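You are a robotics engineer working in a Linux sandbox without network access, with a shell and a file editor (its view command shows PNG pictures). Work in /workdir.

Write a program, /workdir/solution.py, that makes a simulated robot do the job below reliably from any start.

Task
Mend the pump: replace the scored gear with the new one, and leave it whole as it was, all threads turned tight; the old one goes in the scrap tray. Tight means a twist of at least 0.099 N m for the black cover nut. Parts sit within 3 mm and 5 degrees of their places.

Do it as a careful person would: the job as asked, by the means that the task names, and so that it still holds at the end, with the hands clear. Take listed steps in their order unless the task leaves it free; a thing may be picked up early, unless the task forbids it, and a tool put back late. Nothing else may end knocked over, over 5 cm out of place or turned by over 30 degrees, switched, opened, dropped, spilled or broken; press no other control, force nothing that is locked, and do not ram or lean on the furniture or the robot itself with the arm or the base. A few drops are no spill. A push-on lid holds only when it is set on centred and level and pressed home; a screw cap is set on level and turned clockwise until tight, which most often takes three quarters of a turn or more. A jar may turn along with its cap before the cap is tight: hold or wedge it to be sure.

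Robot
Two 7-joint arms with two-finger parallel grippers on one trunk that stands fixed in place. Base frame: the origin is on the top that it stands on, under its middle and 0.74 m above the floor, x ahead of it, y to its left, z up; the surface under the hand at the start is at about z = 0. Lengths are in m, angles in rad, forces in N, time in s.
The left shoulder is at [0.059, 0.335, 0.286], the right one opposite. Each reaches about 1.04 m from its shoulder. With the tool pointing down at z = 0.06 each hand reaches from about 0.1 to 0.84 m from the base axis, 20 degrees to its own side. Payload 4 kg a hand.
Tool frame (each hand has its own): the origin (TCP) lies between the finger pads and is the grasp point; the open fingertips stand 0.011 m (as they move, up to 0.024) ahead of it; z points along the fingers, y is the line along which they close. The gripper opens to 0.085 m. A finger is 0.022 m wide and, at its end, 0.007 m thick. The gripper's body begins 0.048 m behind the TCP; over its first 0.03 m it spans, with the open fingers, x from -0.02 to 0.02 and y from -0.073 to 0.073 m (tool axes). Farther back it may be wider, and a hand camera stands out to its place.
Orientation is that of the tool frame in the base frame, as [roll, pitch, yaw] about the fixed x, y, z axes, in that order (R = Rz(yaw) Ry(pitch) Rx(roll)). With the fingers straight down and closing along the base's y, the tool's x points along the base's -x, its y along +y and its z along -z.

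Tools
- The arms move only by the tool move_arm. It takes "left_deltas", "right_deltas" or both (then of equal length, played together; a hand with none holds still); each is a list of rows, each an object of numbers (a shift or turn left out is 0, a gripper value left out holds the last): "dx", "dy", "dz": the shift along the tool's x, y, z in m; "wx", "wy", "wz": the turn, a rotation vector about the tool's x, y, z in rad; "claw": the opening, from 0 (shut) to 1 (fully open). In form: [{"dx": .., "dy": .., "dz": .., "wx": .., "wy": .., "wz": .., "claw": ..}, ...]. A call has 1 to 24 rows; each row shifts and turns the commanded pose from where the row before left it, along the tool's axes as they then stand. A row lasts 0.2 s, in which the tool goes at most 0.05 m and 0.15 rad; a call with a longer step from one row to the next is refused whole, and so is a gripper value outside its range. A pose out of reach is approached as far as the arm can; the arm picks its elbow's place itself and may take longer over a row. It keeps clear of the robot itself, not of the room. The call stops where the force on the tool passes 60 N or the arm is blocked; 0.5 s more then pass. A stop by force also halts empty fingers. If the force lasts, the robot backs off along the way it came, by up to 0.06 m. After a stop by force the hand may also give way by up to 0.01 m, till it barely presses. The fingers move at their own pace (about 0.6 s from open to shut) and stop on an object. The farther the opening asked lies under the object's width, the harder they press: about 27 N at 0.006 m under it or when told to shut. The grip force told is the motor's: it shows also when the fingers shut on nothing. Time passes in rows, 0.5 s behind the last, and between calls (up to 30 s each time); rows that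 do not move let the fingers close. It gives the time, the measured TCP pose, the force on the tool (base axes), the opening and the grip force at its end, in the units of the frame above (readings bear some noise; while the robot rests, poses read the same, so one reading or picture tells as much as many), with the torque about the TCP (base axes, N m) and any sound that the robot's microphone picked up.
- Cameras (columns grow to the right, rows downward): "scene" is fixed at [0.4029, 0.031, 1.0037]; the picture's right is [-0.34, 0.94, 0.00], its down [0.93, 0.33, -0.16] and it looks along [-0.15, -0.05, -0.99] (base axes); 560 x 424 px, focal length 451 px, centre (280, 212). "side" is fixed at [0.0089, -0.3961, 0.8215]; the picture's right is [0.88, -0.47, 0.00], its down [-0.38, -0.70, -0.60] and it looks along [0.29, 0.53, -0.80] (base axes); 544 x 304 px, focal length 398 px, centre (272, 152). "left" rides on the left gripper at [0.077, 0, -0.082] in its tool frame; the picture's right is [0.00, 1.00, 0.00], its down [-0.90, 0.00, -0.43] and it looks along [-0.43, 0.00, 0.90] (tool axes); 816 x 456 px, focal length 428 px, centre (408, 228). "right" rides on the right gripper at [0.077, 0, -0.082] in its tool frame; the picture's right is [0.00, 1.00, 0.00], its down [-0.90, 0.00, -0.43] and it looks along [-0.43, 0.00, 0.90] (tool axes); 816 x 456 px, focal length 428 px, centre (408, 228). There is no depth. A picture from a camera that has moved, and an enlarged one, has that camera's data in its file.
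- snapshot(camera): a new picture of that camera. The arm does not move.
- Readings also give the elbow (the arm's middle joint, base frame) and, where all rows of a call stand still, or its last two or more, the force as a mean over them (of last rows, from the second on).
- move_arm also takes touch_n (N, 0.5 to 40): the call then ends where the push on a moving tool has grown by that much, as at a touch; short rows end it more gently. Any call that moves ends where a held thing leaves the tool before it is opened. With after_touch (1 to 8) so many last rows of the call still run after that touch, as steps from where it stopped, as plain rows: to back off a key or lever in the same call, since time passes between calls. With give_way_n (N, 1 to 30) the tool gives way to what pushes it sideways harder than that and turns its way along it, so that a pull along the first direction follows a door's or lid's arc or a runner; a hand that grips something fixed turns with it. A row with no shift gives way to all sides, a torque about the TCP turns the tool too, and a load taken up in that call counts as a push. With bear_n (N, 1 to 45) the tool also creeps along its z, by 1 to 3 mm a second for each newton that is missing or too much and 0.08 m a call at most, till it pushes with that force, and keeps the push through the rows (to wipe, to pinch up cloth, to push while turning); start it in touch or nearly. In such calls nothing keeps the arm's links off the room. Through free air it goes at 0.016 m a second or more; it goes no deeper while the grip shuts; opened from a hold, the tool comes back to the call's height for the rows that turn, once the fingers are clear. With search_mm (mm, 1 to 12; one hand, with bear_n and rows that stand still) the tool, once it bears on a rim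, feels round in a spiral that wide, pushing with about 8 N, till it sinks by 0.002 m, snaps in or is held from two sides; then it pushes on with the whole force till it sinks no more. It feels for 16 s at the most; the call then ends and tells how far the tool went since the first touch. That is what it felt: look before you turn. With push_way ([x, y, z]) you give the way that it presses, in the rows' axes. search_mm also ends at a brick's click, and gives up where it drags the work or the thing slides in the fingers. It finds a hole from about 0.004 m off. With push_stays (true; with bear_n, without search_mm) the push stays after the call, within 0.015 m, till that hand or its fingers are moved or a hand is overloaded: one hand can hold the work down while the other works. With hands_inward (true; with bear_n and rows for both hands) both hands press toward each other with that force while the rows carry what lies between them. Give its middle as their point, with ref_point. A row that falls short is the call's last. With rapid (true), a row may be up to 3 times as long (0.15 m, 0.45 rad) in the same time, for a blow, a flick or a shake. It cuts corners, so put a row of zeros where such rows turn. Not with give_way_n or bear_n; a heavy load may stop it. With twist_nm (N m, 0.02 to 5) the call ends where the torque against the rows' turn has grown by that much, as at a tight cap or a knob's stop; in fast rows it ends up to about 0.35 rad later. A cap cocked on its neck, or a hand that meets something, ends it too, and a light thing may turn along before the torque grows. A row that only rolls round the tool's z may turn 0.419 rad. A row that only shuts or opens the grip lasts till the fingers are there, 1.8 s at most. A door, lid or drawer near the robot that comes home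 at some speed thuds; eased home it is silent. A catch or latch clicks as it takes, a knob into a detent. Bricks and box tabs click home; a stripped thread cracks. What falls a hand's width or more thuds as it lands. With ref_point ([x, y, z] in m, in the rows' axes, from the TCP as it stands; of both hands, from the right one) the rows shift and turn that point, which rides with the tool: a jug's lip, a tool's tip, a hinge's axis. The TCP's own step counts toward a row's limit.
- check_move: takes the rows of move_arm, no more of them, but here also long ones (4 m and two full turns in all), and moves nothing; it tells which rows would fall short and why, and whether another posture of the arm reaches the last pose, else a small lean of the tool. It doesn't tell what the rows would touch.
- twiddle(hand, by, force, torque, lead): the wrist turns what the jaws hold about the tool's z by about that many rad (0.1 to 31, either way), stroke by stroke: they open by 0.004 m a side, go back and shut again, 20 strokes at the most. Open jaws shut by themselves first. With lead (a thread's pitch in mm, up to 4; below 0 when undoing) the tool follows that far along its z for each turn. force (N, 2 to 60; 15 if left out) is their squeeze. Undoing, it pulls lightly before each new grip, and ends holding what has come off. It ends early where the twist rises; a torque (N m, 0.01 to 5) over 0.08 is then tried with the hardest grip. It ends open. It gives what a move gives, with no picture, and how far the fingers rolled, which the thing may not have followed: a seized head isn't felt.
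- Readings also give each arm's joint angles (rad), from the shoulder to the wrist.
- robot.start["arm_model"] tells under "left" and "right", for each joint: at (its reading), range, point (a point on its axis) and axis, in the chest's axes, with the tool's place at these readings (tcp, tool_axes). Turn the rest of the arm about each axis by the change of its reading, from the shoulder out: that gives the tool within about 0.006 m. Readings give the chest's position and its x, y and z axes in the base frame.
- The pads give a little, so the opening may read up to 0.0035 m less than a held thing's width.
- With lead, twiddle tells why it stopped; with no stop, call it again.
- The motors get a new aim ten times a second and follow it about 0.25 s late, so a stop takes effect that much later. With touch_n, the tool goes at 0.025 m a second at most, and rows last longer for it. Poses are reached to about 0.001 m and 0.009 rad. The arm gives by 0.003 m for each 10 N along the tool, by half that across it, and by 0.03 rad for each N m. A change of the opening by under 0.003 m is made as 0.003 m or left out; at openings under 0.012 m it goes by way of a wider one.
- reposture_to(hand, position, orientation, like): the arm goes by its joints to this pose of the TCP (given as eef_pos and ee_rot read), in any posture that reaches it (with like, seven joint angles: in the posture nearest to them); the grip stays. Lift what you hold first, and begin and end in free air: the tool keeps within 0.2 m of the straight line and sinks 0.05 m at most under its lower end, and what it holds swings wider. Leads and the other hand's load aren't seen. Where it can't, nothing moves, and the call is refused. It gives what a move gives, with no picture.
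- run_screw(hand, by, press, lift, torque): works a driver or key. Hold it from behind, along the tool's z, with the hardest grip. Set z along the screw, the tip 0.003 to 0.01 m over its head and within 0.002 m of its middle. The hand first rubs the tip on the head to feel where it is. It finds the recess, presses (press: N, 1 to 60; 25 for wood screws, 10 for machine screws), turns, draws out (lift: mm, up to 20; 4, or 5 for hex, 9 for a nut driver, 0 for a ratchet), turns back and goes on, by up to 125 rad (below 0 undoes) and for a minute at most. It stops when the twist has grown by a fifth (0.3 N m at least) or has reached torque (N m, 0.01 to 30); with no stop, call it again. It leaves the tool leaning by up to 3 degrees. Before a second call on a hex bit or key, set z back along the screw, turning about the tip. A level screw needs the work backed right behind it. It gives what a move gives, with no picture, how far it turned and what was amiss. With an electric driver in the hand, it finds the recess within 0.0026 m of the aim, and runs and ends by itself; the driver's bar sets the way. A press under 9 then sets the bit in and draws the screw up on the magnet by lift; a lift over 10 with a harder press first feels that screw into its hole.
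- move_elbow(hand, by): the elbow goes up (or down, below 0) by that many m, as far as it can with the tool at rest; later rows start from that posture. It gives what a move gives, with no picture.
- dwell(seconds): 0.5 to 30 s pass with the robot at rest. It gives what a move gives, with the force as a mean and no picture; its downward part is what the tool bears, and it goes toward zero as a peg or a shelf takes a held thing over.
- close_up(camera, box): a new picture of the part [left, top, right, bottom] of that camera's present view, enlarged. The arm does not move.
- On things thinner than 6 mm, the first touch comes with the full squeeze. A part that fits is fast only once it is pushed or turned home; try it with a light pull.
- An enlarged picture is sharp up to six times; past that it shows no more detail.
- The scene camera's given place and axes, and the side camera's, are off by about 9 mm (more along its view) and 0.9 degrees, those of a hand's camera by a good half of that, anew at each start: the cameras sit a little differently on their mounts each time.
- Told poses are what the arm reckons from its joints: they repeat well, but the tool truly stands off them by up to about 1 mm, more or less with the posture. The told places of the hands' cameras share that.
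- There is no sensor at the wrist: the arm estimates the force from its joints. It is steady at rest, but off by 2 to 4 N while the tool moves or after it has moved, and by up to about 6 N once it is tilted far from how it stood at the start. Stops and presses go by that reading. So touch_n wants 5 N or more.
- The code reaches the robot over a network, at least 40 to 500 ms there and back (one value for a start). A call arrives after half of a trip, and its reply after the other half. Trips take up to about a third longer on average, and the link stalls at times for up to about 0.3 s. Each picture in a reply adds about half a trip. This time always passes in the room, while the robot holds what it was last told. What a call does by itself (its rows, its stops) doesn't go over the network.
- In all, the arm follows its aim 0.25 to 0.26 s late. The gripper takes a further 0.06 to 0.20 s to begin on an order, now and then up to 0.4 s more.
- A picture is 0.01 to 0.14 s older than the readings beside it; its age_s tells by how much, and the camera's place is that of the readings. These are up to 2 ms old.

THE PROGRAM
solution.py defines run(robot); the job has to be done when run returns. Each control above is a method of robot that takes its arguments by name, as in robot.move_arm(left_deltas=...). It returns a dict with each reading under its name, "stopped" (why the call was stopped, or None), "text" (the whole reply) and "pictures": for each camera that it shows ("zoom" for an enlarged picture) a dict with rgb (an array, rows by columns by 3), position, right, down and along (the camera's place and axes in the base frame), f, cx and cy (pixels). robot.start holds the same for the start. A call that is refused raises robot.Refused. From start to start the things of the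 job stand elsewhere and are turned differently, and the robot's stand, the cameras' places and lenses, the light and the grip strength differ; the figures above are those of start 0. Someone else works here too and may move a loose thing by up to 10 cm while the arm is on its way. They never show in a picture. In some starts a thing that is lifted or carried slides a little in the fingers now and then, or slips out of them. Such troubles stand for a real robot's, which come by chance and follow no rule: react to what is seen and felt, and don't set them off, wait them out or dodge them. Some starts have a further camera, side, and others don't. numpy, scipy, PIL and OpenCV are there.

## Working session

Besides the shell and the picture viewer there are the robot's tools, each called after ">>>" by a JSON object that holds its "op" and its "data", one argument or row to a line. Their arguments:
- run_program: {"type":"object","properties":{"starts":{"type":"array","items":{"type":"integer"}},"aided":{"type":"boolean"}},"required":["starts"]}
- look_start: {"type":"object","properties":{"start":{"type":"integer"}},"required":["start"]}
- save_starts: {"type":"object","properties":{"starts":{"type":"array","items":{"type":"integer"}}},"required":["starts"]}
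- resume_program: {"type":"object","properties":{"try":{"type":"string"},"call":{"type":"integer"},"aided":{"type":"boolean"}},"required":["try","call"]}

Start 0 reads:
time: 0.0
left_eef_pos: [0.4183, 0.1908, 0.3073]
left_ee_rot: [3.142, 0.0, -3.141]
left_wrist_force: [-0.1, -0.4, 0.0]
left_wrist_torque: [0.06, -0.01, 0.01]
left_width: 0.0853
left_finger_force: 0.0
left_joint angles: [-0.164, 0.257, -0.681, 1.623, 0.166, 1.319, 2.601]
left_elbow: [0.1609, 0.3539, 0.694]
right_eef_pos: [0.4141, -0.2004, 0.3442]
right_ee_rot: [3.141, 0.0, 3.14]
right_wrist_force: [0.0, 0.0, -0.1]
right_wrist_torque: [0.02, -0.01, 0.0]
right_width: 0.0853
right_finger_force: 0.0
right_joint angles: [-0.466, 0.319, -1.103, 1.541, 0.284, 1.457, 2.491]
right_elbow: [0.1691, -0.395, 0.687]
chest position: [-0.0, -0.0, 0.2857]
chest axes: [[1.0, 0.0, 0.0], [0.0, 1.0, 0.0], [0.0, 0.0, 1.0]]
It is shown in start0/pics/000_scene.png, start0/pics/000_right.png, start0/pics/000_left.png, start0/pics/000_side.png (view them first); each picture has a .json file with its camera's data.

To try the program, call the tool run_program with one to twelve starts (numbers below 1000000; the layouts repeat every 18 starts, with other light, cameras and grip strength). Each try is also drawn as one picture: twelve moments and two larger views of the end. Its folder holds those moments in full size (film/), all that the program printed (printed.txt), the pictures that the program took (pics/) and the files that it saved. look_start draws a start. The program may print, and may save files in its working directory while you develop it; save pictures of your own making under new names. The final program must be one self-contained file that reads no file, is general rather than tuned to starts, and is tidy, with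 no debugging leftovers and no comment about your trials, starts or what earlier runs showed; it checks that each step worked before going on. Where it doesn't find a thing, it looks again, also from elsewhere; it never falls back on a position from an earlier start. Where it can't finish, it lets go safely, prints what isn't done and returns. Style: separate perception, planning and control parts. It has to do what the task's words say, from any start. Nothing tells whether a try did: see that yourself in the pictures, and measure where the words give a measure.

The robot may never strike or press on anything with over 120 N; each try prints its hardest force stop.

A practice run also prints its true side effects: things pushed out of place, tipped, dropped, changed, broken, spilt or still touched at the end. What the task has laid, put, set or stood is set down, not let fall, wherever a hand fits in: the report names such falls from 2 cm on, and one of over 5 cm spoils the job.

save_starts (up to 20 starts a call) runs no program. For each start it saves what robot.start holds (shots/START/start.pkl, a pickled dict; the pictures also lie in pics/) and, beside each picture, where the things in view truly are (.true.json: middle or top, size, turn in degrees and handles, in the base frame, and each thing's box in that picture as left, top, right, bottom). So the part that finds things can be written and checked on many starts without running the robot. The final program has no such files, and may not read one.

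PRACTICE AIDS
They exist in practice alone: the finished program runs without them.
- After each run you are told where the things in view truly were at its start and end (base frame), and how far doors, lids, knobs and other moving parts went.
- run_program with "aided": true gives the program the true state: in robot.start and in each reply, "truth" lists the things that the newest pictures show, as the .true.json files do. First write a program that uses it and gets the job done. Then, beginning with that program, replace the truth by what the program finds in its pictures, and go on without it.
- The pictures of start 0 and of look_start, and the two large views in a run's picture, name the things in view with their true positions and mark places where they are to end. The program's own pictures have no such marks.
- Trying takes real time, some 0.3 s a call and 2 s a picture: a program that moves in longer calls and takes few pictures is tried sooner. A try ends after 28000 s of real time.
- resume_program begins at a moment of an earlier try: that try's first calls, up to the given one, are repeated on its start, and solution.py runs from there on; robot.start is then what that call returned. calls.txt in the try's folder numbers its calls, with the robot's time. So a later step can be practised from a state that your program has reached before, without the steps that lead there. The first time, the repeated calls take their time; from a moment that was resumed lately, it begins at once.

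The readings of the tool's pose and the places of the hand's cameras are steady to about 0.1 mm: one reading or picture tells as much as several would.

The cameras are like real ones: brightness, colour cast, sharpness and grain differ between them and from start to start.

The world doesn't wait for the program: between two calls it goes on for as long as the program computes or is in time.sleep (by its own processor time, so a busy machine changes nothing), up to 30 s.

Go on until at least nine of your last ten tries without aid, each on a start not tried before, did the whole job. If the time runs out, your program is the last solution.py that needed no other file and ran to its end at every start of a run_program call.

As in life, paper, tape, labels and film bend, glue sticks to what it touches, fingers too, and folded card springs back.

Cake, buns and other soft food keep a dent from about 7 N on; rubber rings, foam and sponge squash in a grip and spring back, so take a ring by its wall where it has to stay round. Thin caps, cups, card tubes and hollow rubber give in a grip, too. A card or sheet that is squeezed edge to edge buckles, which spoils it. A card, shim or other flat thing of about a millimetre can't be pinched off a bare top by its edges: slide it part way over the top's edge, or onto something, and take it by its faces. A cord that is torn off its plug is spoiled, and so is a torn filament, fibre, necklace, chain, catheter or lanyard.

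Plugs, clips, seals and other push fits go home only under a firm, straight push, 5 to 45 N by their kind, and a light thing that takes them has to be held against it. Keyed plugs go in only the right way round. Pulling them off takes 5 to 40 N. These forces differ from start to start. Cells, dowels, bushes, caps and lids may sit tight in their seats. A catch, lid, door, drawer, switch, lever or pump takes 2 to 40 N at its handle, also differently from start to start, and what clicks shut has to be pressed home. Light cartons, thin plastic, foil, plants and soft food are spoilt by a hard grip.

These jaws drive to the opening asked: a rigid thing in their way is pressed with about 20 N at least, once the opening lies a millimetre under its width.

```bash
cd /workdir; ls -laR . | head -50; for f in start0/pics/*.json; do echo $f; cat $f; echo; done; nproc; free -g; python3 -V; pip list 2>/dev/null
```

```text
.:
total 16
drwxr-xr-x  4 agent agent 4096 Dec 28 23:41 .
drwxr-xr-x 22 root  root  4096 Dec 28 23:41 ..
drwxr-xr-x  2 agent agent 4096 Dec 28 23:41 pics
drwxr-xr-x  3 agent agent 4096 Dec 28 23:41 start0

./pics:
total 8
drwxr-xr-x 2 agent agent 4096 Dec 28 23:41 .
drwxr-xr-x 4 agent agent 4096 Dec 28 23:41 ..

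./start0:
total 12
drwxr-xr-x 3 agent agent 4096 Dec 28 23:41 .
drwxr-xr-x 4 agent agent 4096 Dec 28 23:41 ..
drwxr-xr-x 2 agent agent 4096 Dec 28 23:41 pics

./start0/pics:
total 1456
drwxr-xr-x 2 agent agent   4096 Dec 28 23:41 .
drwxr-xr-x 3 agent agent   4096 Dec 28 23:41 ..
-rw-r--r-- 1 agent agent    196 Jan  1  1970 000_left.json
-rw-r--r-- 1 agent agent 435301 Jan  1  1970 000_left.png
-rw-r--r-- 1 agent agent    198 Jan  1  1970 000_right.json
-rw-r--r-- 1 agent agent 410756 Jan  1  1970 000_right.png
-rw-r--r-- 1 agent agent    195 Jan  1  1970 000_scene.json
-rw-r--r-- 1 agent agent 353224 Jan  1  1970 000_scene.png
-rw-r--r-- 1 agent agent    198 Jan  1  1970 000_side.json
-rw-r--r-- 1 agent agent 254716 Jan  1  1970 000_side.png
start0/pics/000_left.json
{"position": [0.3417, 0.1918, 0.3907], "right": [-0.0006, 1.0, -0.0012], "down": [0.9027, 0.001, 0.4304], "along": [0.4304, -0.0009, -0.9027], "f": 428.5, "cx": 408.0, "cy": 228.0, "age_s": 0.031}
start0/pics/000_right.json
{"position": [0.3375, -0.2008, 0.4238], "right": [0.0015, 1.0, -0.0007], "down": [0.9025, -0.0011, 0.4307], "along": [0.4307, -0.0013, -0.9025], "f": 428.5, "cx": 408.0, "cy": 228.0, "age_s": 0.026}
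start0/pics/000_scene.json
{"position": [0.4029, 0.031, 1.0037], "right": [-0.3361, 0.9418, 0.0], "down": [0.9303, 0.332, -0.156], "along": [-0.1469, -0.0524, -0.9878], "f": 451.0, "cx": 280.0, "cy": 212.0, "age_s": 0.096}
start0/pics/000_side.json
{"position": [0.0089, -0.3961, 0.8215], "right": [0.8803, -0.4744, 0.0], "down": [-0.3791, -0.7036, -0.6011], "along": [0.2851, 0.5291, -0.7992], "f": 398.0, "cx": 272.0, "cy": 152.0, "age_s": 0.08}
2
               total        used        free      shared  buff/cache   available
Mem:               3           0           3           0           0           3
Swap:              0           0           0
Python 3.13.15
```

View /workdir/start0/pics/000_scene.png

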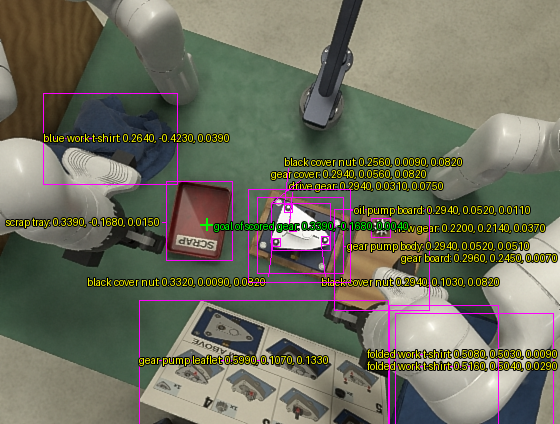

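View /workdir/start0/pics/000_right.png

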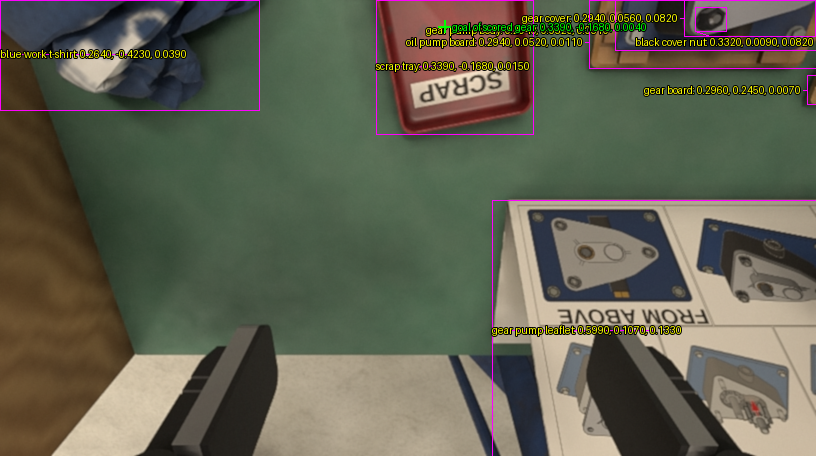

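View /workdir/start0/pics/000_left.png

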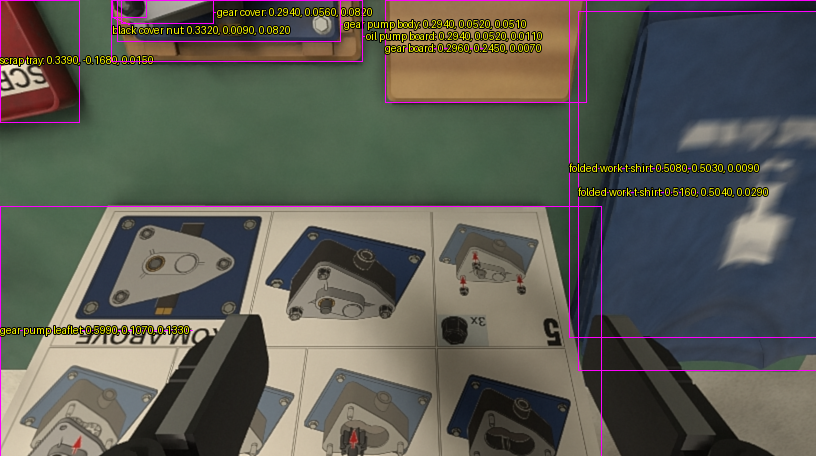

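View /workdir/start0/pics/000_side.png

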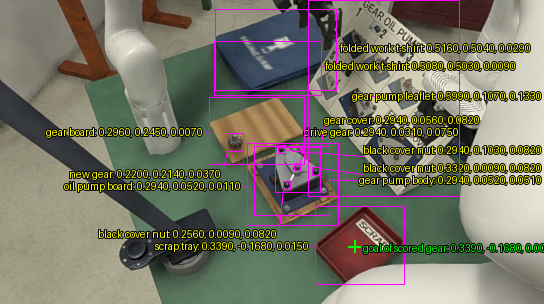

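>>> {"op": "save_starts", "data": {
  "starts": [0,1,2,3,4,5,6,7,8,9,10,11,12,13,14,15,16,17]
}}

```text
shots/0: start.pkl, pics/000_scene.true.json, pics/000_right.true.json, pics/000_left.true.json, pics/000_side.true.json
shots/1: start.pkl, pics/000_scene.true.json, pics/000_right.true.json, pics/000_left.true.json, pics/000_side.true.json
shots/2: start.pkl, pics/000_scene.true.json, pics/000_right.true.json, pics/000_left.true.json, pics/000_side.true.json
shots/3: start.pkl, pics/000_scene.true.json, pics/000_right.true.json, pics/000_left.true.json, pics/000_side.true.json
shots/4: start.pkl, pics/000_scene.true.json, pics/000_right.true.json, pics/000_left.true.json, pics/000_side.true.json
shots/5: start.pkl, pics/000_scene.true.json, pics/000_right.true.json, pics/000_left.true.json, pics/000_side.true.json
shots/6: start.pkl, pics/000_scene.true.json, pics/000_right.true.json, pics/000_left.true.json, pics/000_side.true.json
shots/7: start.pkl, pics/000_scene.true.json, pics/000_right.true.json, pics/000_left.true.json, pics/000_side.true.json
shots/8: start.pkl, pics/000_scene.true.json, pics/000_right.true.json, pics/000_left.true.json, pics/000_side.true.json
shots/9: start.pkl, pics/000_scene.true.json, pics/000_right.true.json, pics/000_left.true.json, pics/000_side.true.json
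shots/10: start.pkl, pics/000_scene.true.json, pics/000_right.true.json, pics/000_left.true.json, pics/000_side.true.json
shots/11: start.pkl, pics/000_scene.true.json, pics/000_right.true.json, pics/000_left.true.json, pics/000_side.true.json
shots/12: start.pkl, pics/000_scene.true.json, pics/000_right.true.json, pics/000_left.true.json, pics/000_side.true.json
shots/13: start.pkl, pics/000_scene.true.json, pics/000_right.true.json, pics/000_left.true.json, pics/000_side.true.json
shots/14: start.pkl, pics/000_scene.true.json, pics/000_right.true.json, pics/000_left.true.json, pics/000_side.true.json
shots/15: start.pkl, pics/000_scene.true.json, pics/000_right.true.json, pics/000_left.true.json, pics/000_side.true.json
shots/16: start.pkl, pics/000_scene.true.json, pics/000_right.true.json, pics/000_left.true.json, pics/000_side.true.json
shots/17: start.pkl, pics/000_scene.true.json, pics/000_right.true.json, pics/000_left.true.json, pics/000_side.true.json
```

```bash
cd /workdir; ls -R shots/0 shots/1; cat shots/0/pics/000_scene.true.json; echo; python3 -c "
import pickle
s=pickle.load(open('shots/0/start.pkl','rb'))
for k,v in s.items():
    if k=='pictures':
        for c,p in v.items(): print(c,{a:(b if a!='rgb' else b.shape) for a,b in p.items()})
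    else: print(k,':',v)
"; python3 -c "import numpy,scipy,cv2,PIL;print(numpy.__version__,scipy.__version__,cv2.__version__,PIL.__version__)"; python3 -c "import matplotlib"
```

```text
shots/0:
pics
start.pkl

shots/0/pics:
000_left.json
000_left.png
000_left.true.json
000_right.json
000_right.png
000_right.true.json
000_scene.json
000_scene.png
000_scene.true.json
000_side.json
000_side.png
000_side.true.json

shots/1:
pics
start.pkl

shots/1/pics:
000_left.json
000_left.png
000_left.true.json
000_right.json
000_right.png
000_right.true.json
000_scene.json
000_scene.png
000_scene.true.json
000_side.json
000_side.png
000_side.true.json
{"time_s": 0.0, "things": [{"name": "drive gear", "centre": [0.294, 0.031, 0.075], "size": [0.038, 0.037, 0.062], "yaw": -72.0, "tilt": 0, "foot_top_z": [0.044, 0.106], "box": [289, 224, 296, 231]}, {"name": "new gear", "centre": [0.22, 0.214, 0.037], "size": [0.038, 0.037, 0.046], "yaw": 87.0, "tilt": 0, "foot_top_z": [0.014, 0.06], "box": [371, 218, 390, 237]}, {"name": "gear cover", "centre": [0.294, 0.056, 0.082], "size": [0.118, 0.099, 0.027], "yaw": -90.0, "tilt": 0, "foot_top_z": [0.068, 0.095], "box": [271, 203, 330, 250]}, {"name": "black cover nut", "centre": [0.294, 0.103, 0.082], "size": [0.013, 0.015, 0.011], "yaw": -90.0, "tilt": 0, "foot_top_z": [0.076, 0.087], "box": [321, 236, 329, 244]}, {"name": "black cover nut", "centre": [0.256, 0.009, 0.082], "size": [0.013, 0.015, 0.011], "yaw": -90.0, "tilt": 0, "foot_top_z": [0.076, 0.087], "box": [284, 204, 292, 212]}, {"name": "black cover nut", "centre": [0.332, 0.009, 0.082], "size": [0.013, 0.015, 0.011], "yaw": -90.0, "tilt": 0, "foot_top_z": [0.076, 0.087], "box": [272, 238, 280, 246]}, {"name": "scrap tray", "top": [0.339, -0.168, 0.004], "size": [0.114, 0.154], "yaw":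 -79.0}, {"name": "gear pump leaflet", "centre": [0.599, 0.107, 0.133], "size": [0.42, 0.193, 0.265], "yaw": -90.0, "tilt": 0, "foot_top_z": [0.0, 0.265], "box": [139, 300, 388, 424]}, {"name": "gear board", "centre": [0.296, 0.245, 0.007], "size": [0.155, 0.215, 0.014], "yaw": -90.0, "tilt": 0, "foot_top_z": [0.0, 0.014], "box": [334, 209, 429, 310]}, {"name": "gear pump body", "centre": [0.294, 0.052, 0.051], "size": [0.16, 0.124, 0.074], "yaw": -90.0, "tilt": 0, "foot_top_z": [0.014, 0.088], "box": [257, 197, 343, 273]}, {"name": "scrap tray", "centre": [0.339, -0.168, 0.015], "size": [0.12, 0.16, 0.03], "yaw": -79.0, "tilt": 0, "foot_top_z": [0.0, 0.03], "box": [166, 181, 232, 260]}, {"name": "oil pump board", "centre": [0.294, 0.052, 0.011], "size": [0.19, 0.154, 0.021], "yaw": -90.0, "tilt": 0, "foot_top_z": [0.0, 0.021], "box": [248, 189, 350, 282]}, {"name": "blue work t-shirt", "centre": [0.264, -0.423, 0.039], "corners": [[0.307, -0.543, 0.046], [0.408, -0.427, 0.003], [0.167, -0.292, 0.012], [0.13, -0.469, 0.006]], "top_z": 0.113, "own_corners": [[0.145, -0.367, 0.002], [0.22, -0.399, 0.002], [0.245, -0.489, 0.001], [0.197, -0.295, 0.001]], "lies_open": 0.14, "neck": [0.384, -0.445, 0.002], "box": [43, 93, 177, 184]}, {"name": "folded work t-shirt", "centre": [0.516, 0.504, 0.029], "size": [0.286, 0.372, 0.02], "yaw": -89.0, "tilt": 0, "foot_top_z": [0.02, 0.039], "box": [395, 313, 553, 424]}, {"name": "folded work t-shirt", "centre": [0.508, 0.503, 0.009], "size": [0.286, 0.372, 0.02], "yaw": -91.0, "tilt": 0, "foot_top_z": [-0.004, 0.022], "box": [389, 305, 498, 424]}]}
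stopped : None
text : time: 0.0
left_eef_pos: [0.4183, 0.1908, 0.3073]
left_ee_rot: [3.142, 0.0, -3.141]
left_wrist_force: [-0.1, -0.4, 0.0]
left_wrist_torque: [0.06, -0.01, 0.01]
left_width: 0.0853
left_finger_force: 0.0
left_joint angles: [-0.164, 0.257, -0.681, 1.623, 0.166, 1.319, 2.601]
left_elbow: [0.1609, 0.3539, 0.694]
right_eef_pos: [0.4141, -0.2004, 0.3442]
right_ee_rot: [3.141, 0.0, 3.14]
right_wrist_force: [0.0, 0.0, -0.1]
right_wrist_torque: [0.02, -0.01, 0.0]
right_width: 0.0853
right_finger_force: 0.0
right_joint angles: [-0.466, 0.319, -1.103, 1.541, 0.284, 1.457, 2.491]
right_elbow: [0.1691, -0.395, 0.687]
chest position: [-0.0, -0.0, 0.2857]
chest axes: [[1.0, 0.0, 0.0], [0.0, 1.0, 0.0], [0.0, 0.0, 1.0]]
time : 0.0
left_eef_pos : [0.4183, 0.1908, 0.3073]
left_ee_rot : [3.142, 0.0, -3.141]
left_wrist_force : [-0.1, -0.4, 0.0]
left_wrist_torque : [0.06, -0.01, 0.01]
left_width : 0.0853
left_finger_force : 0.0
left_joint angles : [-0.164, 0.257, -0.681, 1.623, 0.166, 1.319, 2.601]
left_elbow : [0.1609, 0.3539, 0.694]
right_eef_pos : [0.4141, -0.2004, 0.3442]
right_ee_rot : [3.141, 0.0, 3.14]
right_wrist_force : [0.0, 0.0, -0.1]
right_wrist_torque : [0.02, -0.01, 0.0]
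right_width : 0.0853
right_finger_force : 0.0
right_joint angles : [-0.466, 0.319, -1.103, 1.541, 0.284, 1.457, 2.491]
right_elbow : [0.1691, -0.395, 0.687]
chest position : [-0.0, -0.0, 0.2857]
chest axes : [[1.0, 0.0, 0.0], [0.0, 1.0, 0.0], [0.0, 0.0, 1.0]]
scene {'position': array([0.4029, 0.031 , 1.0037]), 'right': array([-0.3361,  0.9418,  0.    ]), 'down': array([ 0.9303,  0.332 , -0.156 ]), 'along': array([-0.1469, -0.0524, -0.9878]), 'f': 451.0, 'cx': 280.0, 'cy': 212.0, 'age_s': 0.096, 'rgb': (424, 560, 3)}
right {'position': array([ 0.3375, -0.2008,  0.4238]), 'right': array([ 1.5e-03,  1.0e+00, -7.0e-04]), 'down': array([ 0.9025, -0.0011,  0.4307]), 'along': array([ 0.4307, -0.0013, -0.9025]), 'f': 428.5, 'cx': 408.0, 'cy': 228.0, 'age_s': 0.026, 'rgb': (456, 816, 3)}
left {'position': array([0.3417, 0.1918, 0.3907]), 'right': array([-6.0e-04,  1.0e+00, -1.2e-03]), 'down': array([0.9027, 0.001 , 0.4304]), 'along': array([ 4.304e-01, -9.000e-04, -9.027e-01]), 'f': 428.5, 'cx': 408.0, 'cy': 228.0, 'age_s': 0.031, 'rgb': (456, 816, 3)}
side {'position': array([ 0.0089, -0.3961,  0.8215]), 'right': array([ 0.8803, -0.4744,  0.    ]), 'down': array([-0.3791, -0.7036, -0.6011]), 'along': array([ 0.2851,  0.5291, -0.7992]), 'f': 398.0, 'cx': 272.0, 'cy': 152.0, 'age_s': 0.08, 'rgb': (304, 544, 3)}
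arm_model : {'left': {'at': [-0.16476, 0.25709, -0.68103, 1.62368, 0.16581, 1.32017, 2.59984], 'range': [[-3.05433, 3.05433], [-2.19911, 2.19911], [-3.05433, 3.05433], [0.03491, 2.53073], [-3.05433, 3.05433], [-2.04204, 2.04204], [-3.05433, 3.05433]], 'point': [[0.06, 0.33, -0.1283], [0.0591, 0.3353, 0.0], [0.1108, 0.3504, 0.2035], [0.1606, 0.3536, 0.408], [0.3306, 0.244, 0.3572], [0.4184, 0.191, 0.3309], [0.4183, 0.1908, 0.1635]], 'axis': [[0.0, 0.0, -1.0], [-0.1641, 0.9865, 0.0], [0.2508, 0.0417, 0.9671], [0.4732, 0.8663, -0.1601], [0.8301, -0.4993, -0.2484], [0.5154, 0.857, -0.0002], [-0.0004, 0.0, -1.0]], 'slides': [False, False, False, False, False, False, False], 'tcp': [0.4182, 0.1908, 0.0214], 'tool_axes': [[-1.0, -0.0003, 0.0004], [-0.0003, 1.0, 0.0], [-0.0004, 0.0, -1.0]]}, 'right': {'at': [-0.46618, 0.31852, -1.10322, 1.5406, 0.28466, 1.45787, 2.49111], 'range': [[-3.05433, 3.05433], [-2.19911, 2.19911], [-3.05433, 3.05433], [0.03491, 2.53073], [-3.05433, 3.05433], [-2.04204, 2.04204], [-3.05433, 3.05433]], 'point': [[0.06, -0.33, -0.1283], [0.0576, -0.3348, 0.0], [0.1136, -0.3701, 0.1998], [0.1689, -0.3947, 0.4014], [0.3304, -0.2646, 0.3797], [0.4141, -0.2008, 0.3678], [0.414, -0.2006, 0.2004]], 'axis': [[0.0, 0.0, 1.0], [0.4495, 0.8933, 0.0], [-0.2798, 0.1408, -0.9497], [-0.5547, 0.7837, 0.2796], [-0.7917, -0.6005, 0.1125], [-0.6043, 0.7968, 0.0006], [0.0002, -0.0006, 1.0]], 'slides': [False, False, False, False, False, False, False], 'tcp': [0.414, -0.2005, 0.0583], 'tool_axes': [[-1.0, 0.0017, 0.0002], [0.0017, 1.0, 0.0006], [-0.0002, 0.0006, -1.0]]}}
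2.3.5 1.16.1 4.12.0 12.3.0Traceback (most recent call last):
  File "<string>", line 1, in <module>
    import matplotlib
ModuleNotFoundError: No module named 'matplotlib'
```

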